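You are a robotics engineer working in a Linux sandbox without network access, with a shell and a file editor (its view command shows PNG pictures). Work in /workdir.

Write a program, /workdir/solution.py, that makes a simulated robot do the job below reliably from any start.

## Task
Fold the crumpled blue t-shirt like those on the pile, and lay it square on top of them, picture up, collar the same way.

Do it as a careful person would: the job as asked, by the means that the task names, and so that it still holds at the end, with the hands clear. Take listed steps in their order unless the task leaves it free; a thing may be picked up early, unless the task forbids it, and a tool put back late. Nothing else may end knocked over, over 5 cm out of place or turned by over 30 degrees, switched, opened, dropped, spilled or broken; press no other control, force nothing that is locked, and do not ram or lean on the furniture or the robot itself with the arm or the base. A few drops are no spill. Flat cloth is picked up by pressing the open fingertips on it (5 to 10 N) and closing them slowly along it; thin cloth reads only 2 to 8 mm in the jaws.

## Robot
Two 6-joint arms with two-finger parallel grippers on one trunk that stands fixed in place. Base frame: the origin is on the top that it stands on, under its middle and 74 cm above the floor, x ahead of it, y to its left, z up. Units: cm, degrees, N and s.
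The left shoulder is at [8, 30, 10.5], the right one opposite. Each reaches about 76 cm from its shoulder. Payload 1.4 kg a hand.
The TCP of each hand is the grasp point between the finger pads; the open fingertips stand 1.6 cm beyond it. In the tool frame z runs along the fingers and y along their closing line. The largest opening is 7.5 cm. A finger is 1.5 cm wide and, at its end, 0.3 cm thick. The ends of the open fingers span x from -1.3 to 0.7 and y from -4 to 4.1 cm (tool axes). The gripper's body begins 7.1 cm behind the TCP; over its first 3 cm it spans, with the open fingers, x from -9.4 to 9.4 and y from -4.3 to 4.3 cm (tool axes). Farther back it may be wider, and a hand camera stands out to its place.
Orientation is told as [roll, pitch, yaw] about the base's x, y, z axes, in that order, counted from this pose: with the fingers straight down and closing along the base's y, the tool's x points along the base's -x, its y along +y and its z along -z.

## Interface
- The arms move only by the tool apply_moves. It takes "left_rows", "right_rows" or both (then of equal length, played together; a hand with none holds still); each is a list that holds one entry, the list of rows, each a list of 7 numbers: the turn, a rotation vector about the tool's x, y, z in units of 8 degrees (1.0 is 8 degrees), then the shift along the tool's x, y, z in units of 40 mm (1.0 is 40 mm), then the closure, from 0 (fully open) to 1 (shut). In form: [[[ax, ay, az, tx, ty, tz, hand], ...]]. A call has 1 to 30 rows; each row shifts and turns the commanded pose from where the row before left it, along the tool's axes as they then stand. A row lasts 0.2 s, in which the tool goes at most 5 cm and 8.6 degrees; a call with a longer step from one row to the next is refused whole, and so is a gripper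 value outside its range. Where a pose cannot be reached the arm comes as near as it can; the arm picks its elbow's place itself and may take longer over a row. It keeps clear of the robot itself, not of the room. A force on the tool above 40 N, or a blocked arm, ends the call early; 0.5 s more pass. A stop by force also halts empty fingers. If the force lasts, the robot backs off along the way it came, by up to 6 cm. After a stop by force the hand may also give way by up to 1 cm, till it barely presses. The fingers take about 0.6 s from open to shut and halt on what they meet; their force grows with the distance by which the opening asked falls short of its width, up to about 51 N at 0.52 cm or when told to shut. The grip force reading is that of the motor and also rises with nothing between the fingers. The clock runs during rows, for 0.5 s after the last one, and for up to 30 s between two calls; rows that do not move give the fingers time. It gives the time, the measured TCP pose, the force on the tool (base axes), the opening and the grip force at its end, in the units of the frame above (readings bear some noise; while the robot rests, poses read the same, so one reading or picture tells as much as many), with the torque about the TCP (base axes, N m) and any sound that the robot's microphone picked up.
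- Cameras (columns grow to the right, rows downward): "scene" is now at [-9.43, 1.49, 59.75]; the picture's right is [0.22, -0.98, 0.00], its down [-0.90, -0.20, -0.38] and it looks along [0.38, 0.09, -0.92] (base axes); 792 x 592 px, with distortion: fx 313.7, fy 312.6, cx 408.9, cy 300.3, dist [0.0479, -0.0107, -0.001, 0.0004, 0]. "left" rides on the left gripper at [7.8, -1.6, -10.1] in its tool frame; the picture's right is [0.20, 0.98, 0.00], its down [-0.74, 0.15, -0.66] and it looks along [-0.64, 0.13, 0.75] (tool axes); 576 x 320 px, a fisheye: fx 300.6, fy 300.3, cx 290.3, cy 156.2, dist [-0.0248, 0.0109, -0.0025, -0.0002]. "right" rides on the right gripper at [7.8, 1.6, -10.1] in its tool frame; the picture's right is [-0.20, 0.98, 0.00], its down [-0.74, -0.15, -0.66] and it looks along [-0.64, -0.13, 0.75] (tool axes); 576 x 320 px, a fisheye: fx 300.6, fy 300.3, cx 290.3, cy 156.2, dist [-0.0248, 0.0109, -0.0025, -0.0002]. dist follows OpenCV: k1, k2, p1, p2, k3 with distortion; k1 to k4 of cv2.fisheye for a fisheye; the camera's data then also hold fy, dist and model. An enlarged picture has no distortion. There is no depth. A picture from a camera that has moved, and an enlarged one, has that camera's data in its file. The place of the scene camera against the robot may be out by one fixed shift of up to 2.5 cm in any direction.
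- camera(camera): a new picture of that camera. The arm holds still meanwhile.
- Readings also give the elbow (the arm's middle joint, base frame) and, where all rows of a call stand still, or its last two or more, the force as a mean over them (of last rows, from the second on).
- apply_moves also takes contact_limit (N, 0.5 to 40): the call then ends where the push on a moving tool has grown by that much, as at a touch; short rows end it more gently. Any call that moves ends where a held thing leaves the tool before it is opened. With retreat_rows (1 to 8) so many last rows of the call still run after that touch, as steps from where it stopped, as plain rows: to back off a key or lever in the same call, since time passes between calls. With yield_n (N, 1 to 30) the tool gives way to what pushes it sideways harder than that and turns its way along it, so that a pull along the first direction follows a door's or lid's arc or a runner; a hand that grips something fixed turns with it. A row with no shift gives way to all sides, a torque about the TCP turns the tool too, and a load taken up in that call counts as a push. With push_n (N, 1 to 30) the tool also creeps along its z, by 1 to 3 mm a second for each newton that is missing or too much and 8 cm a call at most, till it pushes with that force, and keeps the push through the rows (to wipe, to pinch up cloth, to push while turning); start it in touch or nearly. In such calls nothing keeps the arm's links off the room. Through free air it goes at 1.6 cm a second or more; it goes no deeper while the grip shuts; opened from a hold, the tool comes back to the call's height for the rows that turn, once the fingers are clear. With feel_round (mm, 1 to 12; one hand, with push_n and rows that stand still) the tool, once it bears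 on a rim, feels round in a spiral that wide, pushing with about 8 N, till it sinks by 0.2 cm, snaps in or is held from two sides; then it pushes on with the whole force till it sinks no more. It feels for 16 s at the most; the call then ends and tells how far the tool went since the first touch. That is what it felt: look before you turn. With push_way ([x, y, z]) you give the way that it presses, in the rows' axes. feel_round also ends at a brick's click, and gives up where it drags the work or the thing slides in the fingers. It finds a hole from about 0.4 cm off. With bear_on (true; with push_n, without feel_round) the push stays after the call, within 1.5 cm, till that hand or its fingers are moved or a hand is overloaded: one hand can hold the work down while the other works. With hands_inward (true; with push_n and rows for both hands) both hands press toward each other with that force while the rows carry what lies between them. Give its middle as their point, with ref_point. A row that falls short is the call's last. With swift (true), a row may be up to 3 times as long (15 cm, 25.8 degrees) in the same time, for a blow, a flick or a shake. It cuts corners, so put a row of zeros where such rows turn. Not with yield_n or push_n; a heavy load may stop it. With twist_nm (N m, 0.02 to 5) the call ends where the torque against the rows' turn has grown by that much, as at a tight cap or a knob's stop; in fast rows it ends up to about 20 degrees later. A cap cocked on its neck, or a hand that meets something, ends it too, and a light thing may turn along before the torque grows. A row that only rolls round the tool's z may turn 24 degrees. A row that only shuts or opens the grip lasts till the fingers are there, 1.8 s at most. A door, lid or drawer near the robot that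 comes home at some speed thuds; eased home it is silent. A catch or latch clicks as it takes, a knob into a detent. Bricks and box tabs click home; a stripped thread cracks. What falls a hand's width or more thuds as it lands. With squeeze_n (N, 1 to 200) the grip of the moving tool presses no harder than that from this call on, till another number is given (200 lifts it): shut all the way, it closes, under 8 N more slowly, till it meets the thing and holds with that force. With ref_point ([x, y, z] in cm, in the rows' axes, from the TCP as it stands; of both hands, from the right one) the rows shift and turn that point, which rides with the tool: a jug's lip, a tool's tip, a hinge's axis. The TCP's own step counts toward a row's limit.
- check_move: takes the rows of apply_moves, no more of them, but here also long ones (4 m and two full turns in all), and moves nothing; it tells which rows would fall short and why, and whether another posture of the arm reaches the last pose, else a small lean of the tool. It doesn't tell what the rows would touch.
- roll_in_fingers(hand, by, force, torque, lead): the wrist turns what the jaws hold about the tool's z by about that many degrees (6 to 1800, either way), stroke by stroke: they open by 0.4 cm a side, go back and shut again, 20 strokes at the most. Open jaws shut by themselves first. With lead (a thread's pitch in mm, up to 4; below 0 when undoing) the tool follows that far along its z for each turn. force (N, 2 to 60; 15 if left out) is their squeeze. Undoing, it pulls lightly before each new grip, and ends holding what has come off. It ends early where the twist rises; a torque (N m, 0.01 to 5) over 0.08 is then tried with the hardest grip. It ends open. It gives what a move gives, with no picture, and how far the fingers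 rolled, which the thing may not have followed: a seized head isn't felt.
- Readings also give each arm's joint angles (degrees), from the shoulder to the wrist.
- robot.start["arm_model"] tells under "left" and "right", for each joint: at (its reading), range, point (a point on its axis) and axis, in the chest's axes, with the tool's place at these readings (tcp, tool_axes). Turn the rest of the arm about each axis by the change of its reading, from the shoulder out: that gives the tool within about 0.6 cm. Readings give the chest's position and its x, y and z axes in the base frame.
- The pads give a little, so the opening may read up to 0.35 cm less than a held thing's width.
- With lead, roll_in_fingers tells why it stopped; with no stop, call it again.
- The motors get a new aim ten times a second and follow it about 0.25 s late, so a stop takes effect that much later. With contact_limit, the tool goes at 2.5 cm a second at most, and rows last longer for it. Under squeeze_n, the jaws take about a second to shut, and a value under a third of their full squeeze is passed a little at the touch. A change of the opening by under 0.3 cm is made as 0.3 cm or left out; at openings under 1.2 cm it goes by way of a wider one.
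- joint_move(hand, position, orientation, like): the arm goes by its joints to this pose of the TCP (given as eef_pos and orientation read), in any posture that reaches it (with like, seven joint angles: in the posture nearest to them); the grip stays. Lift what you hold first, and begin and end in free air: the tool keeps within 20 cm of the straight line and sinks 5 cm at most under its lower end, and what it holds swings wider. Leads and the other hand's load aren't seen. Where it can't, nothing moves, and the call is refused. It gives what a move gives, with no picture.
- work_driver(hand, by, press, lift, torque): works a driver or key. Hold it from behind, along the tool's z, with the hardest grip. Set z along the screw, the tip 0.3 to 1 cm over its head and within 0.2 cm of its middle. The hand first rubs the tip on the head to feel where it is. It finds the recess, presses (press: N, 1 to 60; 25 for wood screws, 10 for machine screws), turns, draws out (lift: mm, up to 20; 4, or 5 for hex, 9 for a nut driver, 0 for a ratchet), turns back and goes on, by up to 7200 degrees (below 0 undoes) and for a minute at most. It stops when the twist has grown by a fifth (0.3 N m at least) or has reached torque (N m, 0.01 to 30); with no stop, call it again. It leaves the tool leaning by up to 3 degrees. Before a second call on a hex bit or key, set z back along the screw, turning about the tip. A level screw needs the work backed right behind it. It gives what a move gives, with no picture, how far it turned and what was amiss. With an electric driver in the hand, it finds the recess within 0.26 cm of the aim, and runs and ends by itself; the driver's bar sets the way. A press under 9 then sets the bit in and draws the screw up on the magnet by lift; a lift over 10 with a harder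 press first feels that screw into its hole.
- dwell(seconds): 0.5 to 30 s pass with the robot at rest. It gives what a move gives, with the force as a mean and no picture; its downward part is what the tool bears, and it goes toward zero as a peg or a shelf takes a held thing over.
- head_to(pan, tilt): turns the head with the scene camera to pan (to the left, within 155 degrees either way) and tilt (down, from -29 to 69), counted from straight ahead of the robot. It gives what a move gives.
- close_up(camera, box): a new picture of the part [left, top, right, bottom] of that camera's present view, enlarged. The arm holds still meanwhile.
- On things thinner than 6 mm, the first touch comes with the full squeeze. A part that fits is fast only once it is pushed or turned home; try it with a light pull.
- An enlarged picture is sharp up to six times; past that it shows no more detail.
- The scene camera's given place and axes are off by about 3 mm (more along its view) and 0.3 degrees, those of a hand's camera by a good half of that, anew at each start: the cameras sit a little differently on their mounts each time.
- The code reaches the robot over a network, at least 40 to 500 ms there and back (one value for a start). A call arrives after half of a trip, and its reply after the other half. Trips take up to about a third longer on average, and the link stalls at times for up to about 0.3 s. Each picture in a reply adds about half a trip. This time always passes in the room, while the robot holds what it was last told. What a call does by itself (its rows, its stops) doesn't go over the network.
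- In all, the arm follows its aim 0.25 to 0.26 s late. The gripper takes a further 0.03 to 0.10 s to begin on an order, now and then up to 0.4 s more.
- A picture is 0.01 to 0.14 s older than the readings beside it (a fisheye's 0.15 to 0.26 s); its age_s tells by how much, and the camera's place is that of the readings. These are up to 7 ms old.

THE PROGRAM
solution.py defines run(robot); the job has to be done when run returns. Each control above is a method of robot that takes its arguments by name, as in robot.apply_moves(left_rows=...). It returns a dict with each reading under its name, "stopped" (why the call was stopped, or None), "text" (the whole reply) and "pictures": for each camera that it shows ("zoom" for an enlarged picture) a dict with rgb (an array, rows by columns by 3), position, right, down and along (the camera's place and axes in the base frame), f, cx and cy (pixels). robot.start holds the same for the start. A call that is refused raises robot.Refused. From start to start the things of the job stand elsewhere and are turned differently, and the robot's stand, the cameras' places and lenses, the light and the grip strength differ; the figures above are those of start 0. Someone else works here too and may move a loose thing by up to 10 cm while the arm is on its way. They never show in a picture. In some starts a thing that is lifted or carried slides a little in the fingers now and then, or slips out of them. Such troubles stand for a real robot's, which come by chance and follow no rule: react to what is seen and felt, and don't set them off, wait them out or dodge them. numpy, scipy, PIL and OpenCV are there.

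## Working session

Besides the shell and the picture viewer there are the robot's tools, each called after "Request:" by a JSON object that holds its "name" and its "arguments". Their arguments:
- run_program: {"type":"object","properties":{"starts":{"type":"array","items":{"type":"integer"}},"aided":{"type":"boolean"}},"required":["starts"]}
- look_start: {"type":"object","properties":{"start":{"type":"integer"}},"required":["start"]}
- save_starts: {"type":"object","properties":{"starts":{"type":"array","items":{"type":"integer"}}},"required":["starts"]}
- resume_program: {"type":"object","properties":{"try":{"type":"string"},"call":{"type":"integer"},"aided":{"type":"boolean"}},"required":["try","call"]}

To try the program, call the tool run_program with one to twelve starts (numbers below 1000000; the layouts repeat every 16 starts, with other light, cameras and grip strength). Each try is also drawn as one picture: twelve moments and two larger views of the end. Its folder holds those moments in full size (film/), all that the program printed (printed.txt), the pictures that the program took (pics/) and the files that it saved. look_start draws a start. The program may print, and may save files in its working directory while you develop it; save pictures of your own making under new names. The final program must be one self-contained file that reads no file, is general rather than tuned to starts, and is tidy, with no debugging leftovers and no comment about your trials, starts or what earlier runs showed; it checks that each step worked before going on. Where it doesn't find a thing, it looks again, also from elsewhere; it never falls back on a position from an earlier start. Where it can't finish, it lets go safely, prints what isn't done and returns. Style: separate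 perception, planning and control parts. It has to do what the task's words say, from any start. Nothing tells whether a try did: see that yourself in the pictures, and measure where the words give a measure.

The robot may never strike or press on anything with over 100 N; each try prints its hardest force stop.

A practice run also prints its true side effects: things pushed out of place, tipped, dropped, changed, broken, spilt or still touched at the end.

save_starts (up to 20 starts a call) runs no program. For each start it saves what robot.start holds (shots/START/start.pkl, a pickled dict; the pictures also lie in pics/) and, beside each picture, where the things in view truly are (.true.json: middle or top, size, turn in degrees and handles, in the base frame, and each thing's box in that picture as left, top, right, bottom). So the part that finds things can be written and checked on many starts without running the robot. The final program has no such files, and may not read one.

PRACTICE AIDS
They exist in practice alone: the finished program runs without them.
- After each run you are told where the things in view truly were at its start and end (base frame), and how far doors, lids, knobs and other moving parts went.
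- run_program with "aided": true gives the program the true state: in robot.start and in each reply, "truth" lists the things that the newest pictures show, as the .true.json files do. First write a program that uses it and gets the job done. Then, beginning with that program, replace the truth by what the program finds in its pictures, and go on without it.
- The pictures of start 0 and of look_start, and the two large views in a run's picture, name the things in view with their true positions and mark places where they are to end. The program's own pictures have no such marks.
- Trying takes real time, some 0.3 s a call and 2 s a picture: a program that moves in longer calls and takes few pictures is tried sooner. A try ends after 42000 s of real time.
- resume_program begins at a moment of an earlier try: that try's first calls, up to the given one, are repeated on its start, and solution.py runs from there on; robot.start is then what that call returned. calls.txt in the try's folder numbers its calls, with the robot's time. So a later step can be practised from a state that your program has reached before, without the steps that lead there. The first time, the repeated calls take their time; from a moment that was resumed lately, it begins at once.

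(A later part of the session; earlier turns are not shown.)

```bash
cd /workdir; cat src/b_view.py src/c_shirt.py
```

```text
# ======================================================================
# Perception: pictures, table and pile
# ======================================================================

PRINT_SIZE = np.array([12.4, 8.3])
PRINT_HUES = ((355, 12), (47, 12), (135, 30), (322, 18), (21, 12))
FOLDED_SIZE = np.array([18.9, 22.9])
FOLDED_HEIGHT = 2.1
ROUNDED_EDGE = 1.3


def project(picture, points):
    offset = points - picture["position"]
    depth = np.maximum(offset @ picture["along"], 1e-3)
    return np.stack([picture["cx"] + picture["f"] * (offset @ picture["right"]) / depth,
                     picture["cy"] + picture["f"] * (offset @ picture["down"]) / depth], -1)


def raised(xy, z):
    return np.concatenate([xy, np.full(np.shape(xy)[:-1] + (1,), z)], -1)


def sample(image, index):
    return ndimage.map_coordinates(image, np.moveaxis(index, -1, 0), order=1, mode="nearest")


def disc(radius):
    return cv2.getStructuringElement(cv2.MORPH_ELLIPSE, (2 * max(1, round(radius)) + 1,) * 2)


def morph(mask, operation, radius):
    return cv2.morphologyEx(mask.astype(np.uint8), operation, disc(radius)) > 0


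def blobs(mask, least):
    """The connected parts of a mask that have so many pixels, the largest first."""
    labels, _ = ndimage.label(mask)
    sizes = np.bincount(labels.ravel())
    return [labels == k for k in np.argsort(-sizes) if k and sizes[k] >= least]


def camera_shift(picture):
    """The error of the camera's given place, from the inner ends of the arms' foot plates."""
    grey = cv2.GaussianBlur(np.log(picture["rgb"].mean(2).astype(np.float32) + 20), (0, 0), 1.2)
    along, across = np.linspace(20.8, 24.5, 6), np.linspace(3.5, 8.5, 12)
    edge = [(2.5, y, 0.0, -1, 0) for y in along] + [(9.5, y, 0.4, 1, 0) for y in along] + [(x, 20.0, 0.0, 0, -1) for x in across]
    edge = np.vstack([edge, np.array(edge) * [1, -1, 1, 1, -1]])
    points, normals = edge[:, :3], raised(edge[:, 3:], 0.0)

    def contrast(shift, reach):
        outer, inner = (sample(grey, project(picture, points + k * reach * normals - shift[..., None, :])[..., ::-1]) for k in (1, -1))
        return np.minimum(outer - inner, 1.0).mean(-1)

    best = np.zeros(3)
    for span, reach in ((3.6, 0.35), (0.6, 0.1)):
        steps = np.linspace(-span, span, 25)
        shifts = best + np.stack(np.meshgrid(steps, steps, steps), -1).reshape(-1, 3)
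        best = shifts[contrast(shifts, reach).argmax()]
    return best if contrast(best, 0.3) > 0.4 else None


def rectify(picture, low, high, scale, z):
    """The picture as if taken from straight above the level z: the places of its pixels and their colours."""
    xy = np.asarray(low, float) + np.moveaxis(np.indices((np.subtract(high, low) * scale).astype(int)), 0, -1) / scale
    pixels = project(picture, raised(xy, z)).astype(np.float32)
    smooth = cv2.GaussianBlur(picture["rgb"].astype(np.float32), (0, 0), 0.7)
    return xy, cv2.remap(smooth, pixels[..., 0], pixels[..., 1], cv2.INTER_LINEAR)


class Table:
    """The colour of the table's top and its free edge."""

    LOW, HIGH = np.array([15.0, -40.0]), np.array([75.0, 38.0])

    def __init__(self, picture):
        xy, rgb = rectify(picture, self.LOW, self.HIGH, 4, 0.0)
        near = norm(xy - [15, 0]) < 22
        light = rgb.sum(-1) >= 0.72 * np.percentile(rgb[near].sum(-1), 95)
        self.white = np.median(rgb[near & light], 0)
        lightness = cv2.GaussianBlur((rgb / self.white).min(-1), (0, 0), 1.0)
        slope = np.stack(np.gradient(np.log(lightness + 0.1)), -1)
        rim = (norm(slope) > 0.03) & (ndimage.maximum_filter(lightness, 7) > 0.55) & (ndimage.minimum_filter(rgb.sum(-1), 9) > 0)
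        points, outward, weight = xy[rim], heading(-slope[rim]), np.minimum(norm(slope[rim]), 0.15)

        def longest(facing):
            chosen = np.abs(wrap(outward - facing)) < 12
            votes, offsets = np.histogram(points[chosen] @ unit(facing), np.arange(5, 90, 0.1), weights=weight[chosen])
            votes = ndimage.gaussian_filter1d(votes.astype(float), 3)
            return votes.max(), facing, offsets[votes.argmax()] + 0.05

        _, facing, offset = max(longest(facing) for facing in np.arange(-180, 180, 0.5))
        self.edge = np.r_[unit(facing), -offset]

    def margin(self, xy):
        """How far inside of the free edge these places are."""
        return -(xy @ self.edge[:2] + self.edge[2])


class TopView:
    """Colours, against the table's own, as seen from straight above. The first index runs along x, the second along y."""

    def __init__(self, picture, table, low, high, scale, z):
        self.low, self.scale, self.z, self.eye = np.array(low, float), scale, z, picture["position"]
        self.xy, rgb = rectify(picture, low, high, scale, z)
        self.colour = (rgb / table.white).astype(np.float32)
        self.hue, self.saturation, self.value = np.moveaxis(cv2.cvtColor(self.colour, cv2.COLOR_RGB2HSV), -1, 0)
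        red, green, blue = np.moveaxis(cv2.GaussianBlur(self.colour, (0, 0), 0.08 * scale), -1, 0)
        self.blue = morph((blue > 1.58 * red + 0.005) & (green > 1.22 * red) & (blue > 1.12 * green), cv2.MORPH_OPEN, 0.2 * scale)
        dyed = (self.saturation > 0.3) & (self.value > 0.25) & ~self.blue & (table.margin(self.xy) > 0.5)
        self.dyed = morph(dyed & (ndimage.distance_transform_edt(~self.blue) < 6 * scale), cv2.MORPH_OPEN, 0.3 * scale)
        bar = morph(self.dyed, cv2.MORPH_DILATE, 2 * scale) & morph(self.blue | self.dyed, cv2.MORPH_CLOSE, 1.2 * scale)
        self.cloth = ndimage.binary_fill_holes(self.blue | self.dyed | bar)

    def at(self, image, xy):
        return sample(image.astype(np.float32), (xy - self.low) * self.scale)

    def on_level(self, xy, z):
        """Where the things that show at xy stand, if they are at the height z."""
        return self.eye[:2] + (xy - self.eye[:2]) * (self.eye[2] - z) / (self.eye[2] - self.z)

    def patches(self, mask, area):
        return blobs(mask, area * self.scale ** 2)


class Print:
    """What shows of the picture on a shirt: five stripes, red at the left as the collar points up."""

    def __init__(self, view, cloth):
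        stripes = [cloth & ~view.blue & (view.saturation > 0.25) & (view.value > 0.25) & (np.abs(wrap(view.hue - hue)) < reach)
                   for hue, reach in PRINT_HUES]
        stripes = [morph(stripe, cv2.MORPH_OPEN, 0.2 * view.scale) for stripe in stripes]
        self.stripes = {k: view.xy[s].mean(0) for k, s in enumerate(stripes) if s.sum() > 1.5 * view.scale ** 2}
        self.up = self.centre = None
        self.whole = False
        if len(self.stripes) < 2:
            return
        self.up = float(heading(np.polyfit(list(self.stripes), np.array(list(self.stripes.values())), 1)[0])) + 90
        patch = blobs(morph(cloth & ~view.blue, cv2.MORPH_OPEN, 0.4 * view.scale), 0)
        if not patch:
            return
        points = view.xy[max(patch, key=lambda part: (part & np.any(stripes, 0)).sum())]
        self.centre, self.area = points.mean(0), len(points) / view.scale ** 2
        self.whole = len(self.stripes) >= 4 and self.area > 0.7 * PRINT_SIZE.prod()
        if self.whole:
            self.up += min(np.arange(-10, 10, 0.25), key=lambda a: self.extent(points, self.up + a).prod())
        self.size = self.extent(points, self.up)

    @staticmethod
    def extent(points, up):
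        return np.ptp(np.percentile(points @ turn2(up - 90), [2, 98], axis=0), axis=0) / 0.96


class Pile:
    """The stack of folded shirts: the middle of its top, its height, and the heading of its collar.

    Its height is the one at which its outline best fits the size of a folded shirt."""

    def __init__(self, view, cloth, picture):
        self.up, self.axes, fits = picture.up, turn2(picture.up - 90), []
        for height in FOLDED_HEIGHT * np.arange(1, 7):
            foot, top = (np.percentile(view.on_level(view.xy[cloth], z) @ self.axes, [0.3, 99.7], axis=0) for z in (0.5, height - 0.7))
            low, high = np.maximum(foot[0], top[0]), np.minimum(foot[1], top[1])
            fits.append((norm(high - low + 2 * ROUNDED_EDGE - FOLDED_SIZE), height, *(low + high) / 2))
        self.misfit, self.height, across, along = min(fits)
        self.print_centre = view.on_level(picture.centre, self.height)
        self.centre = self.axes @ [(across + self.print_centre @ self.axes[:, 0]) / 2, along]
        self.shadow = spatial.ConvexHull(view.on_level(view.xy[cloth], 0.0)).equations

    def distance(self, xy):
        """How far outside of the pile's foot these places are."""
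        beyond = np.abs((xy - self.centre) @ self.axes) - FOLDED_SIZE / 2
        return norm(np.maximum(beyond, 0)) + np.minimum(beyond.max(-1), 0)

    def hides(self, xy, reach):
        """Whether the pile shows at these places of the table's top, or within reach of them."""
        return (xy @ self.shadow[:, :2].T + self.shadow[:, 2]).max(-1) < reach


def find_pile(view, known=None):
    """The patch of cloth with a whole print that best fits the size of a folded shirt; near its last place, if that is known."""
    prints = [(cloth, Print(view, cloth)) for cloth in view.patches(view.cloth, 250)]
    piles = [Pile(view, cloth, picture) for cloth, picture in prints if picture.whole]
    piles = [pile for pile in piles if (pile.misfit < 1.5 and norm(pile.centre - known.centre) < 14 if known else pile.misfit < 3.0)]
    return min(piles, key=lambda pile: pile.misfit, default=None)


class Room:
    """What the arms have to keep clear of. A wall is reckoned with behind the table."""

    TABLE_DEPTH = 75.0

    def __init__(self):
        self.table = self.pile = None

    def floor(self, xy):
        if self.pile is None:
            return np.zeros(np.shape(xy)[:-1])
        return self.pile.height * np.clip(1 - self.pile.distance(xy) / 1.5, 0, 1)

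    def wall_distance(self, xy):
        return self.TABLE_DEPTH - (self.table.margin(xy) if self.table else 0 * xy[..., 0])
# ======================================================================
# Perception: the shirt
# ======================================================================

# The flat shirt, measured from the middle of its print: across (toward the orange stripe) and toward the collar.
HALF_WIDTH = 16.0
SIDE_EDGE = 15.0
HEM_LEVEL = -26.0
NECK_HALF = 4.9
NECK_LEVEL = 16.9
WAIST_LEVEL = -5.6
HEM_INSET = 2.7

# By so much the height of a folded shirt makes its far side look farther out.
PARALLAX = 1.5

Strip = namedtuple("Strip", "waist up width length")
Packet = namedtuple("Packet", "centre up size outline")


class Outline:
    """The closed edge of a patch of cloth, counter-clockwise in even steps, with its corners and stitched stretches."""

    STEP = 0.25

    def __init__(self, view, cloth):
        contour = max(cv2.findContours(cloth.astype(np.uint8), cv2.RETR_EXTERNAL, cv2.CHAIN_APPROX_NONE)[0], key=len)
        raw = ndimage.gaussian_filter1d(view.low + contour[:, 0, ::-1] / view.scale, 1.5, axis=0, mode="wrap")
        if cv2.contourArea(raw.astype(np.float32), oriented=True) < 0:
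            raw = raw[::-1]
        length = np.r_[0, np.cumsum(norm(np.diff(raw, axis=0)))]
        self.points = np.stack([np.interp(np.arange(0, length[-1], self.STEP), length, column) for column in raw.T], 1)
        self.inward = unit(heading(self.ahead(0.75) - self.ahead(-0.75)) + 90)
        self.stitch = self.stitching(view)

    def ahead(self, distance):
        return np.roll(self.points, -round(distance / self.STEP), 0)

    def bend(self, reach):
        """By how many degrees the edge turns at each point, between the points so far before and after it."""
        return wrap(heading(self.ahead(reach) - self.points) - heading(self.points - self.ahead(-reach)))

    def stitching(self, view):
        """How much darker a thin line is, that runs beside the edge as the seam of a hem does."""
        depths = np.arange(0.5, 2.5, 0.1)
        shade = np.log(view.at(view.colour[..., 1:].mean(-1), self.points[:, None] + depths[:, None] * self.inward[:, None]) + 0.02)
        shade = ndimage.gaussian_filter(shade, (2.0, 0.7), mode=("wrap", "nearest"))
        line = np.minimum(shade[:, :-8], shade[:, 8:]) - shade[:, 4:-4]
        return ndimage.gaussian_filter1d(np.clip(line.max(1), 0, 0.12), 4, mode="wrap")

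    def corners(self):
        bend = self.bend(2.0)
        return np.nonzero((bend > 40) & (bend == ndimage.maximum_filter1d(bend, 13, mode="wrap")))[0]


class Sight:
    """The shirt as it lies on the table."""

    def __init__(self, view, cloth, room):
        self.view, self.cloth, self.outline, self.print = view, cloth, Outline(view, cloth), Print(view, cloth)
        points = self.outline.points
        self.free = (room.table.margin(points) > 1.0) & ~room.pile.hides(points, 1.6)
        self.area, self.centre = cloth.sum() / view.scale ** 2, view.xy[cloth].mean(0)

    def inside(self, index, depth):
        """The place on the cloth that lies so deep behind this point of the outline."""
        near = self.view.xy[self.cloth & (norm(self.view.xy - self.outline.points[index]) < depth + 1.5)]
        way = near.mean(0) - self.outline.points[index]
        return self.outline.points[index] + depth * way / norm(way)

    def hem(self, whole=True):
        """The right and left end of a straight, stitched edge on the far side. A whole hem shows both of its square corners."""
        outline, found = self.outline, []
        for first, last in itertools.permutations(outline.corners(), 2):
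            stretch = (first + np.arange((last - first) % len(outline.points) + 1)) % len(outline.points)
            ends = outline.points[[first, last]]
            chord, inward = norm(ends[1] - ends[0]), heading(ends[1] - ends[0]) + 90
            bow = np.abs((outline.points[stretch] - ends[0]) @ unit(inward)).max()
            if not (24 < chord < 33.5 and len(stretch) * outline.STEP < 1.055 * chord and bow < 2.6 and abs(wrap(inward - 180)) < 25):
                continue
            flanks = heading(np.array([outline.ahead(-3.5)[first], outline.ahead(3.5)[last]]) - ends)
            square = chord > 27.5 and np.abs(wrap(flanks - inward)).max() < 30 and self.free[stretch].all()
            if (square or not whole) and np.minimum(outline.stitch[stretch] / 0.035, 1).mean() > 0.25:
                found.append((chord, ends))
        return max(found, key=lambda edge: edge[0])[1] if found else None


class Figure:
    """A shirt that lies face up, measured in the frame of its print: across (toward the orange stripe) and toward the collar."""

    def __init__(self, sight):
        self.sight, self.origin, self.up = sight, sight.print.centre, sight.print.up
        self.near = self.far = None
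        folds = [self.edge(facing, across, (HEM_LEVEL + 2, 10)) for facing, across in ((180, (-12.5, -3.5)), (0, (3.5, 12.5)))]
        folds = list(itertools.takewhile(lambda fold: len(fold) > 90, folds))
        if folds:
            self.up -= np.degrees(np.arctan(np.mean([np.polyfit(fold[:, 1], fold[:, 0], 1)[0] for fold in folds])))
            self.near = np.median(self.edge(180, (-13.5, -2), (HEM_LEVEL + 2, 10))[:, 0])
        if len(folds) == 2:
            self.far = np.median(self.edge(0, (2, 13.5), (HEM_LEVEL + 2, 10))[:, 0])

    def points(self):
        return (self.sight.outline.points - self.origin) @ turn2(self.up - 90)

    def place(self, across, along):
        return self.origin + turn2(self.up - 90) @ [across, along]

    def edge(self, facing, across, along):
        """The free points of the outline in a window that face this way (0: to the orange side)."""
        points, outward = self.points(), heading(-self.sight.outline.inward) - self.up + 90
        inside = ((points > [across[0], along[0]]) & (points < [across[1], along[1]])).all(1)
        return points[inside & self.sight.free & (np.abs(wrap(outward - facing)) < 50)]

    def neck(self, sign):
        """The sharp corner at one side of the collar (sign 1: the orange side), or where the print says it should be."""
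        points, expected = self.points(), np.array([sign * NECK_HALF, NECK_LEVEL])
        away = np.abs(points - expected)
        merit = np.where(self.sight.free & (away[:, 0] < 4.5), self.sight.outline.bend(1.25) - away @ [3, 12], 0)
        return points[merit.argmax()] if merit.max() > 12 else expected

    def line(self, sign, low, high):
        """The ends of the fold line at the hem and at the shoulder, so far from the cloth's middle; None if it lies badly."""
        side = self.edge(90 - 90 * sign, sorted([sign * 10.5, sign * 20]), (HEM_LEVEL + 2, -2))
        if len(side) < 20:
            return None
        side = side[side[:, 1] < side[:, 1].min() + 10]
        across = sign * (np.percentile(sign * side[:, 0], 75) - SIDE_EDGE + low)
        hem = self.edge(-90, (across - 5, across + 3), (HEM_LEVEL - 3, HEM_LEVEL + 3))
        if len(hem) < 8:
            return None
        shoulder = self.neck(sign) + [sign * (high - NECK_HALF), -3.0 - 0.35 * (high - NECK_HALF)]
        return self.place(across, np.median(hem[:, 1]) + HEM_INSET), self.place(*shoulder)

    def fold_line(self):
        """The line along which the next side is to be folded under: first the red one, then the orange one."""
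        if self.near is None:
            return self.line(-1, 6.9, 7.4)
        return self.line(1, 7.3, 8.0) if self.far is None and self.points()[:, 0].min() > self.near - 3.5 else None

    def strip(self, width):
        """The waist, heading and width of a shirt whose sides are both neatly folded under; else None."""
        if self.far is None:
            return None
        points, middle = self.points(), (self.near + self.far) / 2
        hem, neck = np.median(points[(points[:, 1] < -15) & (np.abs(points[:, 0] - middle) < 6), 1]), points[:, 1].max()
        sticking_out = max(points[:, 0].max() - self.far, self.near - points[:, 0].min(), hem - points[:, 1].min())
        log("   strip", np.array([self.near, self.far, hem, neck, sticking_out]))  # DEV
        if abs(self.far - self.near - width) > 2.5 or abs(middle) > 2 or sticking_out > 2 or abs(neck - hem - NECK_LEVEL + HEM_LEVEL) > 3:
            return None
        return Strip(self.place(middle, (neck + hem) / 2 - 0.1), self.up, self.far - self.near, neck - hem)

    def packet(self):
        """The middle, heading, size and outline of a shirt that is neatly folded to the size of those on the pile; else None."""
        near, far = (self.edge(facing, across, (WAIST_LEVEL + 1, 11)) for facing, across in ((180, (-12.5, -5)), (0, (5, 13))))
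        fold = self.edge(-90, (-6, 6), (WAIST_LEVEL - 4, WAIST_LEVEL + 4))
        if min(len(near), len(far), len(fold)) < 30:
            return None
        askew = np.arctan(np.mean([np.polyfit(side[:, 1], side[:, 0], 1)[0] for side in (near, far)]))
        self.up -= np.degrees(askew)
        near, far, fold = (points @ turn2(np.degrees(askew)).T for points in (near, far, fold))
        points = self.points()
        low, high = np.array([np.median(near[:, 0]), np.median(fold[:, 1])]), np.array([np.median(far[:, 0]), points[:, 1].max()])
        sticking_out = np.r_[low - points.min(0), points.max(0) - high].max()
        log("   packet", low, high, sticking_out, np.ptp(points[:, 0]), self.up)  # DEV
        high[0] -= PARALLAX
        if np.abs(high - low - FOLDED_SIZE).max() > 2.5 or sticking_out > 2.5 or np.ptp(points[:, 0]) - PARALLAX > FOLDED_SIZE[0] + 3:
            return None
        return Packet(self.place(*(low + high) / 2), self.up, high - low, points - (low + high) / 2)


class Stacked:
    """The shirt on the pile: where its print lies against that of the pile, and how far any cloth stands out beyond the pile."""

    def __init__(self, view, pile):
        cloth = min(view.patches(view.cloth, 100), key=lambda patch: norm(view.xy[patch] - pile.centre).min(), default=view.cloth)
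        self.print = Print(view, cloth)
        levels = np.linspace(0, view.z + 0.5, 12)
        self.overhang = np.min([pile.distance(view.on_level(view.xy[cloth], z)) for z in levels], 0).max(initial=0)
        if self.print.whole:
            self.turn = wrap(self.print.up - pile.up)
            self.offset = (self.print.centre - pile.print_centre) @ pile.axes

    def fault(self, margin):
        """What is amiss, in words, if the shirt is to lie within this share of the limits; None if it lies well."""
        if not self.print.whole:
            return "its picture does not show whole"
        if abs(self.turn) > 10 * margin:
            return "it lies askew"
        if self.overhang > 2.0 * margin or np.abs(self.offset).max() > 2.5 * margin:
            return "it is not flush with the pile's edges"
        if (np.abs(self.print.size - PRINT_SIZE) / [1.1, 1.7]).max() > margin:
            return "its top is not smooth"
        return None
```

```bash
cd /workdir; cat src/d_steps.py
```

```text
# ======================================================================
# Planning: where to take the cloth and how to lay it
# ======================================================================

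class CreasePlanner:
    """Chooses grasps and the way points of each laying. It moves nothing."""

    EDGE_GAP, PILE_GAP = 1.5, 3.9
    TUCK_ATTITUDES = {True: {"left": (-197, 0, 8), "right": (-10, 0, -20)}, False: {"left": (-180, 0, -10), "right": (15, 0, 10)}}
    TUCK_PATHS = {True: ((30.5, 33), (25.5, 21.5), (9, 4.5), (4.5, 2.0), (0.5, 1.2)), False: ((14, 15.5), (6.5, 4.6), (3, 2.0), (-1.0, 1.2))}
    WAIST_ATTITUDES = {"left": (0, -10, 0), "right": (0, 42, 0)}
    HALVING_PATH = (9, 16.8), (2, 17.2), (-4.5, 15.6), (-10.5, 11), (-14.5, 5.5), (-17, 2.5)
    TAUT = 0.8

    def __init__(self, motion):
        self.motion, self.room, self.failed = motion, motion.room, []

    def crowding(self, points, margin, gap):
        """How badly cloth at these places would hang over the table's edge or lie on the pile."""
        return (shortfall(self.room.table.margin(points), margin) + shortfall(self.room.pile.distance(points), gap)).sum(-1)

    def grasp(self, side, xy, yaw, turn=180.0):
        """The cost and the grasp at xy that is easiest with this yaw, or with it turned by multiples of turn."""
        azimuth = self.motion.azimuth(side, xy)
        yaws = azimuth + wrap(yaw + turn * np.arange(round(360 / turn)) - azimuth)
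        poses = np.array([[*xy, self.room.floor(xy), a, lean, 0, 1] for a in yaws for lean in (0, -20, 20, 40)])
        costs = self.motion.trouble({side: poses}) + ((poses[:, 3] - azimuth) / 120) ** 2 + np.abs(poses[:, 4]) / 200
        return costs.min() + shortfall(self.room.table.margin(xy), 2.5), (xy, poses[costs.argmin(), 3:6])

    def best_grasp(self, side, sight, merit, depth=2.6):
        """The grasp behind the point of the outline that has the most merit, is in reach and has not just failed."""
        merit = np.where(sight.free, merit, -np.inf)
        for _ in range(40):
            index = merit.argmax()
            xy = sight.inside(index, depth)
            cost, grasp = self.grasp(side, xy, heading(xy - sight.outline.points[index]))
            clear = self.room.pile.distance(xy) > self.PILE_GAP and all(norm(xy - place) > 2 for place in self.failed)
            if cost < 1.5 and np.isfinite(merit[index]) and clear:
                return grasp
            merit[norm(sight.outline.points - sight.outline.points[index]) < 1.5] = -np.inf
        raise Setback(f"no edge of the shirt is in reach of the {side} hand")

    def loose_end(self, sight, laid_out):
        """A hand and its grasp on a sleeve's end, or on the near end of a laid-out hem. The red side belongs in the right hand."""
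        offsets = sight.outline.points - sight.centre
        if laid_out:
            side = "right" if sight.print.stripes else "left"
            return side, self.best_grasp(side, sight, offsets @ unit(-135))
        stitched = ndimage.uniform_filter1d(np.minimum(sight.outline.stitch, 0.06), 44, mode="wrap")
        return "right", self.best_grasp("right", sight, stitched + 0.0008 * norm(offsets))

    def off_pile(self):
        """The hand that reaches the shirt on the pile best, and its grasp."""
        pile = self.room.pile
        options = [(*self.grasp(side, xy, pile.up, 90), side) for side in SIDES for xy in pile.centre + [[0, 0], [-4, 4], [4, 4]] @ pile.axes.T]
        cost, grasp, side = min(options, key=lambda option: option[0] + 3 * any(norm(option[1][0] - place) < 2 for place in self.failed))
        return side, grasp

    def tail(self, side, sight, held):
        """The grasp on the end that is farthest from the held place."""
        return self.best_grasp(side, sight, norm(sight.outline.points - held))

    @staticmethod
    def depth(sight, ends):
        """How far each point of the outline lies beyond the line between the ends that the shirt was laid by."""
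        return np.where(sight.free, (sight.outline.points - ends["right"]) @ unit(heading(ends["left"] - ends["right"]) - 90), 0)

    def apex_merit(self, sight, ends, keeper):
        """Is largest at the corner of the lower edge that is farthest from the keeper's end."""
        depth = self.depth(sight, ends)
        lower = np.minimum(depth - 0.7 * depth.max(), 0)
        return norm(sight.outline.points - ends[keeper]) + 0.5 * depth + 4 * lower + sight.outline.bend(2.0) / 30

    def keeper(self, sight, ends):
        """The hand whose end is to be kept, while the other one takes a corner of the lower edge."""
        return max(SIDES, key=lambda side: self.apex_merit(sight, ends, side).max())

    def apex(self, sight, ends, held):
        """The grasps on the keeper's end, unless that is still held, and on the corner that is farthest from it."""
        keeper = held[0] if held else self.keeper(sight, ends)
        grasps = {OTHER[keeper]: self.best_grasp(OTHER[keeper], sight, self.apex_merit(sight, ends, keeper))}
        if not held:
            offsets, outward = sight.outline.points - ends[keeper], unit(heading(ends[keeper] - ends[OTHER[keeper]]))
            grasps[keeper] = self.best_grasp(keeper, sight, offsets @ outward - 0.5 * norm(offsets))
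        return grasps

    def hem_grasps(self, hem):
        """Both hands' grasps on the hem's corners; None where they are out of reach."""
        along = (hem[1] - hem[0]) / norm(hem[1] - hem[0])
        inward = turn2(90) @ along
        right, left = sorted([hem[0] + 2.5 * along + 2.3 * inward, hem[1] - 2.5 * along + 2.3 * inward], key=lambda xy: xy[1])
        normal = heading(left - right) - 90
        options = {"right": self.grasp("right", right, normal + 25, 360), "left": self.grasp("left", left, normal - 25, 360)}
        return None if max(cost for cost, _ in options.values()) > 1.5 else {side: option[1] for side, option in options.items()}

    @staticmethod
    def pair(stations, span, attitudes):
        """Way points for two hands so far apart, from stations (middle, z, heading from the right hand to the left)."""
        return {side: [goal(middle + sign * span / 2 * unit(line), z, np.add(attitudes[side], [line, 0, 0])) for middle, z, line in stations]
                for side, sign in (("left", 1), ("right", -1))}

    def trail(self, side, place):
        """One hand lets the shirt hang, and then draws it out across the table."""
        sign = 1 if side == "right" else -1
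        marks = np.array([[9, 19 * sign], [0, -21 * sign]])
        lane = min((np.array(shift, float) for shift in itertools.product(range(19, 26), range(0, 5))),
                   key=lambda shift: self.crowding(shift + marks, 4, 1) + ((shift - [24, 0]) ** 2) @ [0.05, 0.1])
        way = [goal(lane + [dx, sign * y], z, (sign * 60, 30, 0))
               for dx, y, z in ((0, 8, 38.5), (0, 18.5, 51.5), (0, 18.5, 43.5), (-1, -15.5, 6.5), (-1, -19.5, 2.1))]
        return {side: [goal(place[:2], max(place[2], self.room.floor(place[:2]) + 13.5))] + way[:2]}, {side: way[2:]}

    def lane(self):
        """Where along y the hem of a hanging shirt has the most room in front of the robot."""
        return min(np.arange(-6.0, 8.0, 0.5), key=lambda y: self.crowding(np.array([[30.5, y - 16], [30.5, y + 16]]), 6, 4) + y * y / 20)

    def hang(self, places):
        """Both hands lift the shirt clear of the table."""
        span, middle = norm(places["left"] - places["right"]), (places["left"] + places["right"]) / 2
        line = 90 + wrap(heading(places["left"] - places["right"]) - 90)
        return self.pair([(middle, 12.5, line), (np.array([37.5, self.lane()]), 41, 90)], span, {"left": (-115, 20, 0), "right": (-65, 20, 0)})

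    def show_tail(self, span, lower):
        """Lays the lower part of a hanging shirt flat, the farther out the lower the hands start, and gathers the rest behind it."""
        y, hanging, aside = self.lane(), {"left": (-115, 10, 0), "right": (-65, 10, 0)}, {"left": (-95, 8, -15), "right": (-85, 8, 15)}
        ways = [self.pair([(np.array([x, y]), z, 90)], min(span, most), attitudes) for x, z, most, attitudes in (
            (37.5, 38 - lower, 50, hanging), (14.3, 14.5 - lower, 38, hanging), (13, 8 - lower / 2, 35, aside), (13.5, 2.5, 35, aside))]
        return {side: [way[side][0] for way in ways] for side in SIDES}

    def spread(self, places):
        """Lets the shirt hang by its hem, turns it, and lays it flat with the collar to the left."""
        span, middle = norm(places["left"] - places["right"]), (places["left"] + places["right"]) / 2
        line = 90 + wrap(heading(places["left"] - places["right"]) - 90)
        marks = np.array([[6.8, 2], [6.8, 41], [16, 41]])
        corner = min((np.array(xy, float) for xy in itertools.product(range(13, 19), range(-25, -15))),
                     key=lambda xy: self.crowding(xy + marks, 5, 1) + ((xy - [16, -19]) ** 2).sum() / 10)
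        end, attitudes = corner + [HALF_WIDTH, 1.0], {"left": (-115, 0, 0), "right": (-65, 0, 0)}
        hang = self.pair([(middle, 16.5, line), (np.array([32, 4]), 47, 70), (end + [0, 42], 47, 0)], span, attitudes)
        lay = self.pair([(end + [0, 42], 43, 0), (end + [0, 3], 4.6, 0), (end, 1.8, 0)], span, attitudes)
        return hang, lay

    def fold_grasps(self, line, first):
        """The grasps on a fold line: the right hand at the hem, clear of the table's edge, the left one at the shoulder, clear of the pile."""
        up, inset = heading(line[1] - line[0]), np.arange(0, 4.1, 0.25)[:, None]
        hem, shoulder = line[0] + inset * unit(up), line[1] - inset * unit(up)
        hem = hem[np.argmin(shortfall(self.room.table.margin(hem), self.EDGE_GAP) + 0.01 * inset[:, 0])]
        shoulder = shoulder[np.argmin(shortfall(self.room.pile.distance(shoulder), self.PILE_GAP) + 0.01 * inset[:, 0])]
        options = {side: self.grasp(side, xy, up + self.TUCK_ATTITUDES[first][side][0], 360) for side, xy in (("right", hem), ("left", shoulder))}
        if max(cost for cost, _ in options.values()) > 3.5 or self.room.pile.distance(shoulder) < self.PILE_GAP - 1:
            return None
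        return {side: option[1] for side, option in options.items()}

    def strip_place(self, span, width):
        """Where the first fold of a strip leaves the most room for the second one: its middle and its heading."""
        bases = np.array([model.base for model in self.motion.models.values()])

        def cost(place):
            middle, up = np.array(place[:2]), place[2]
            *near, hem, shoulder = middle + (np.array([[0, -0.5], [0, 0.5], [1, -0.5], [0.9, 0.5]]) * [width, span]) @ turn2(up - 90).T
            cramped = shortfall(norm(np.array(near)[:, None] - bases), 14.5).sum() + 2 * shortfall(np.array(near)[:, 0], 14).sum()
            tight = 2 * shortfall(self.room.table.margin(hem), self.EDGE_GAP + 0.5) + shortfall(self.room.pile.distance(shoulder), self.PILE_GAP + 0.5)
            return cramped + tight + (middle - [16.5, 1.5]) ** 2 @ [0.05, 0.1] + (up - 90) ** 2 / 30

        *middle, up = min(itertools.product(np.arange(11, 20, 0.5), np.arange(-4, 8, 0.5), (87, 90, 93)), key=cost)
        return np.array(middle), up

    def tuck(self, places, width, first):
        """Lifts a fold line in over the shirt till its side hangs, and lays it outward so that the side ends up underneath.

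        Also gives the shift by which the opening hands leave the fold, where the robot leaves room for it."""
        span, middle = norm(places["left"] - places["right"]), (places["left"] + places["right"]) / 2
        line = heading(places["left"] - places["right"])
        edge, up = self.strip_place(span, width) if first else (middle, line)
        inward, attitudes = unit(up + (-90 if first else 90)), self.TUCK_ATTITUDES[first]
        stations = [(edge + s * inward, z, up) for s, z in self.TUCK_PATHS[first]]
        halfway = 0.6 * middle + 0.4 * stations[0][0], 0.6 * stations[0][1], line
        lay = self.pair(stations[1:], span + self.TAUT, attitudes)
        away = np.clip(lay["left"][-1][0] - 14.5, 0, 1.5) if first else 0.0
        return self.pair([halfway, stations[0]], span, attitudes), lay, -away * inward

    def waist_grasps(self, strip):
        """Both hands' grasps on the line along which a strip is folded in half."""
        across = (strip.width / 2 - 2.2) * unit(strip.up - 90)
        places = {"left": strip.waist + across, "right": strip.waist - across}
        return {side: (places[side], np.add(self.WAIST_ATTITUDES[side], [strip.up - 90, 0, 0])) for side in SIDES}

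    def halve(self, strip):
        """Lifts a strip by its waist and rolls it over its hem, which stays on the table, till the lower half lies underneath.

        The packet comes to lie so far out that a slanted hand fits between it and the robot, but still on the table."""
        path, out, up = np.multiply(self.HALVING_PATH, strip.length / 41.6), unit(strip.up - 90), unit(strip.up)
        middle, shifts = strip.waist + np.clip(25.5 - strip.waist[0], 0, 3.5) * out, np.arange(0, 4.1, 0.25)
        corners = middle + strip.width / 2 * out + (shifts[:, None] + path[-1, 0] - 1.5) * up
        middle = middle + shifts[np.argmin(shortfall(self.room.table.margin(corners), 0.5) + 0.05 * shifts)] * up
        way = self.pair([(middle + s * up, z, strip.up - 90) for s, z in path], strip.width - 4.4 + self.TAUT, self.WAIST_ATTITUDES)
        return {side: way[side][:1] for side in SIDES}, {side: way[side][1:] for side in SIDES}


class StackPlanner:
    """Plans how a folded packet gets onto the pile. It moves nothing."""

    LAYING_SHIFT, LAYING_TURN = np.array([0.8, 0.6]), 4.0

    def __init__(self, motion):
        self.motion, self.room = motion, motion.room

    @staticmethod
    def clamp_attitude(side, up, slant):
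        """A hand at one side of a packet, closing across it, with the fingers slanted toward its middle."""
        return (up - 180, 15, -slant) if side == "left" else (up, 10, -slant)

    def station(self, centre, up, place, z, slants):
        """Both hands' goals at this place (across, along) on either side of a packet."""
        return {side: goal(centre + turn2(up - 90) @ [sign * place[0], place[1]], z, self.clamp_attitude(side, up, slant))
                for side, sign, slant in zip(SIDES, (1, -1), slants)}

    @staticmethod
    def bite(packet, misses):
        """Where the fingertips are to hold all layers of a packet, from its middle: at its sides, short of the hem and the shoulders."""
        length = packet.size[1]
        along = min(length - 2.5, NECK_LEVEL - HEM_LEVEL - length) - 4.2 - length / 2
        return np.array([min(5.0, packet.size[0] / 2 - 3.2), along]) - misses * np.array([0.6, 1.5])

    def clamps(self, packet, bite):
        """For each hand: where its fingertips are to meet, its attitude, and how far behind that place the bare table begins."""
        beside = packet.outline[np.abs(packet.outline[:, 1] - bite[1]) < 2, 0]
        return {side: (packet.centre + turn2(packet.up - 90) @ [sign * bite[0], bite[1]], self.clamp_attitude(side, packet.up, slant),
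                       np.clip((sign * beside).max() + gap - bite[0], 5.8, 8.5))
                for side, sign, slant, gap in (("left", 1, 22, 0.8), ("right", -1, 28, 1.6))}

    def stack(self, packet, bite):
        """Lifts a packet by its open end, and lays it on the pile from the fold on."""
        pile, drop, hold = self.room.pile, packet.size[1] / 2 + bite[1], bite + [1.45, 0]
        centre, up = pile.centre + pile.axes @ self.LAYING_SHIFT, packet.up + wrap(pile.up + self.LAYING_TURN - packet.up)
        lift = [self.station(packet.centre, packet.up, hold + [0, s], z, slants) for s, z, slants in ((-3, 10, (15, 45)), (-8, drop + 5.5, (5, 45)))]
        carry, *lay = [self.station(centre, up, hold + [0, s], pile.height + z, slants) for s, z, slants in (
            (3.5 - drop, drop + 2, (-10, 55)), (5 - drop, drop - 2, (0, 50)), (-3.5, 5.5, (8, 48)), (0, 1.5, (20, 45)))]
        return [{side: [stop[side] for stop in part] for side in SIDES} for part in (lift, [carry], lay)]

    def strokes(self):
        """Way points (over, down, out) at which the shut fingers smooth the top of the pile toward its sides, collar first."""
        pile = self.room.pile
        attitudes = {"left": (wrap(pile.up - 178), 28, 5), "right": (pile.up + 2, 12, -45)}
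        return [{side: [goal(pile.centre + pile.axes @ [sign * across, along], pile.height + z, attitudes[side], 0.0)
                        for across, z in ((4.0, 8.0), (4.0, 0.3), (6.3, 0.3))] for side, sign in zip(SIDES, (1, -1))}
                for along in (2.0, -3.0, -7.5)]

    def pile_is_handy(self):
        """Whether the pile leaves room for the folding, and the hands can lay a packet on it without bending far."""
        pile = self.room.pile
        wished = {side: np.r_[point[:6], 1] for side, point in self.station(pile.centre, pile.up, (6.5, 4.0), pile.height + 1.5, (20, 45)).items()}
        settled = self.motion.settle(wished, wished, CLEARANCES[0])
        bend = max(norm(settled[side] - wished[side]) for side in SIDES)
        log("   handy", self.motion.trouble(settled), bend)  # DEV
        return norm(pile.centre - (24, 0)) > 25 and self.motion.trouble(settled) < 3 and bend < 45


class PushPlanner:
    """Plans the pushes with a fingertip on its foot that slide the pile to a goal. It moves nothing.

    Places and directions are complex numbers here. The pushes are told in the pile's frame, with 1 toward its collar."""

    HANDY_PLACE = np.array([54.0, 17.0]), 126.0
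    GYRATION, REACH, LOST = 8.5, 71.5, 30.0
    CELL = np.array([2.0, 2.0, 6.0])

    def __init__(self, motion, centre, up):
        self.motion, self.room = motion, motion.room
        quarter, offset, self.length = np.array(list(itertools.product(range(4), (-6, -3, 0, 3, 6), (3, 6, 11)))).T
        lever = FOLDED_SIZE[1 - quarter % 2] / 2 - 1j * offset
        growth = np.exp(self.length * abs(lever) / (abs(lever) ** 2 + self.GYRATION ** 2))
        self.way, self.contact = 1j ** quarter, -lever * 1j ** quarter
        self.turn = 2 * np.arctan(np.tan(np.angle(lever) / 2) * growth) - np.angle(lever)
        self.goal = np.r_[centre, up]
        self.low = np.minimum(self.goal, self.state()) - 6 * self.CELL
        states = self.low + self.CELL * np.moveaxis(np.indices(((np.abs(self.goal - self.state()) / self.CELL) + 13).astype(int)), 0, -1)
        self.costs, outcomes = self.stopping(states), self.outcomes(states)
        for _ in range(10):
            self.costs = ndimage.gaussian_filter(np.minimum(self.stopping(states), self.expected(*outcomes).min(-1)), 0.6)

    def state(self):
        return np.r_[self.room.pile.centre, self.goal[2] + wrap(self.room.pile.up - self.goal[2])]

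    def error(self, states):
        """Under 1 where the pile is near enough to its goal."""
        return np.maximum(norm(states[..., :2] - self.goal[:2]) / 4, np.abs(states[..., 2] - self.goal[2]) / 18)

    def stopping(self, states):
        return np.clip(11 * (self.error(states) - 0.52), 0, self.LOST)

    def pushes(self, states):
        """Where each push begins, its direction, and how hard it is for each arm: under 1 if it can be made."""
        collars = np.exp(1j * np.radians(states[..., 2:]))
        tips, ways = states[..., :1] + 1j * states[..., 1:2] + collars * self.contact, collars * self.way
        arms = np.array([tips - complex(*model.base) for model in self.motion.models.values()])
        farthest = np.maximum(abs(arms + self.length * ways), abs(arms - 3 * ways))
        past_middle = abs(arms) - abs(arms - 1j * ways * (self.contact / self.way).imag)
        return tips, ways, np.max([farthest / self.REACH, abs(np.angle(ways / arms, True)) / 105, past_middle / 4], 0)

    def outcomes(self, states):
        """The state after each push, and whether it is possible and leaves the pile on the table."""
        tips, ways, efforts = self.pushes(states)
        ups = np.radians(states[..., 2:]) + self.turn
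        places = tips + self.length * ways - np.exp(1j * ups) * self.contact
        after = np.stack([places.real, places.imag, np.degrees(ups)], -1)
        return after, (efforts.min(0) < 1) & (self.room.table.margin(after[..., :2]) > 13)

    def expected(self, after, possible):
        """The cost of each push and of those that are likely to follow."""
        cells = np.moveaxis((after - self.low) / self.CELL, -1, 0)
        return np.where(possible, 1 + ndimage.map_coordinates(self.costs, cells, order=1, cval=self.LOST), self.LOST)

    def push(self):
        """A hand and its way points for the next push: down beside the pile, forward, and back up. None if no push helps."""
        costs = self.expected(*self.outcomes(self.state()))
        if costs.min() >= self.stopping(self.state()):
            return None
        tip, way, efforts = (values[..., costs.argmin()] for values in self.pushes(self.state()))
        side, length = SIDES[efforts.argmin()], self.length[costs.argmin()]

        def point(travel, rise):
            xy = np.array([(tip + travel * way).real, (tip + travel * way).imag])
            azimuth = self.motion.azimuth(side, xy)
            aside = wrap(np.angle(way, True) - azimuth)
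            return goal(xy, self.motion.sag(side, xy) + rise, (azimuth + 0.3 * aside, 38, 36 * unit(aside)[1]), 0.0)

        log("   push", side, np.array([self.contact[costs.argmin()].real, self.contact[costs.argmin()].imag]), self.way[costs.argmin()].round(), length, np.degrees(self.turn[costs.argmin()]).round(), costs.min().round(1))  # DEV
        return side, [point(-3.5, 12), point(-3.5, 0.5)], [point(length + 0.5, 0.5)], [point(length - 4, 1), point(length - 5, 12)]
```

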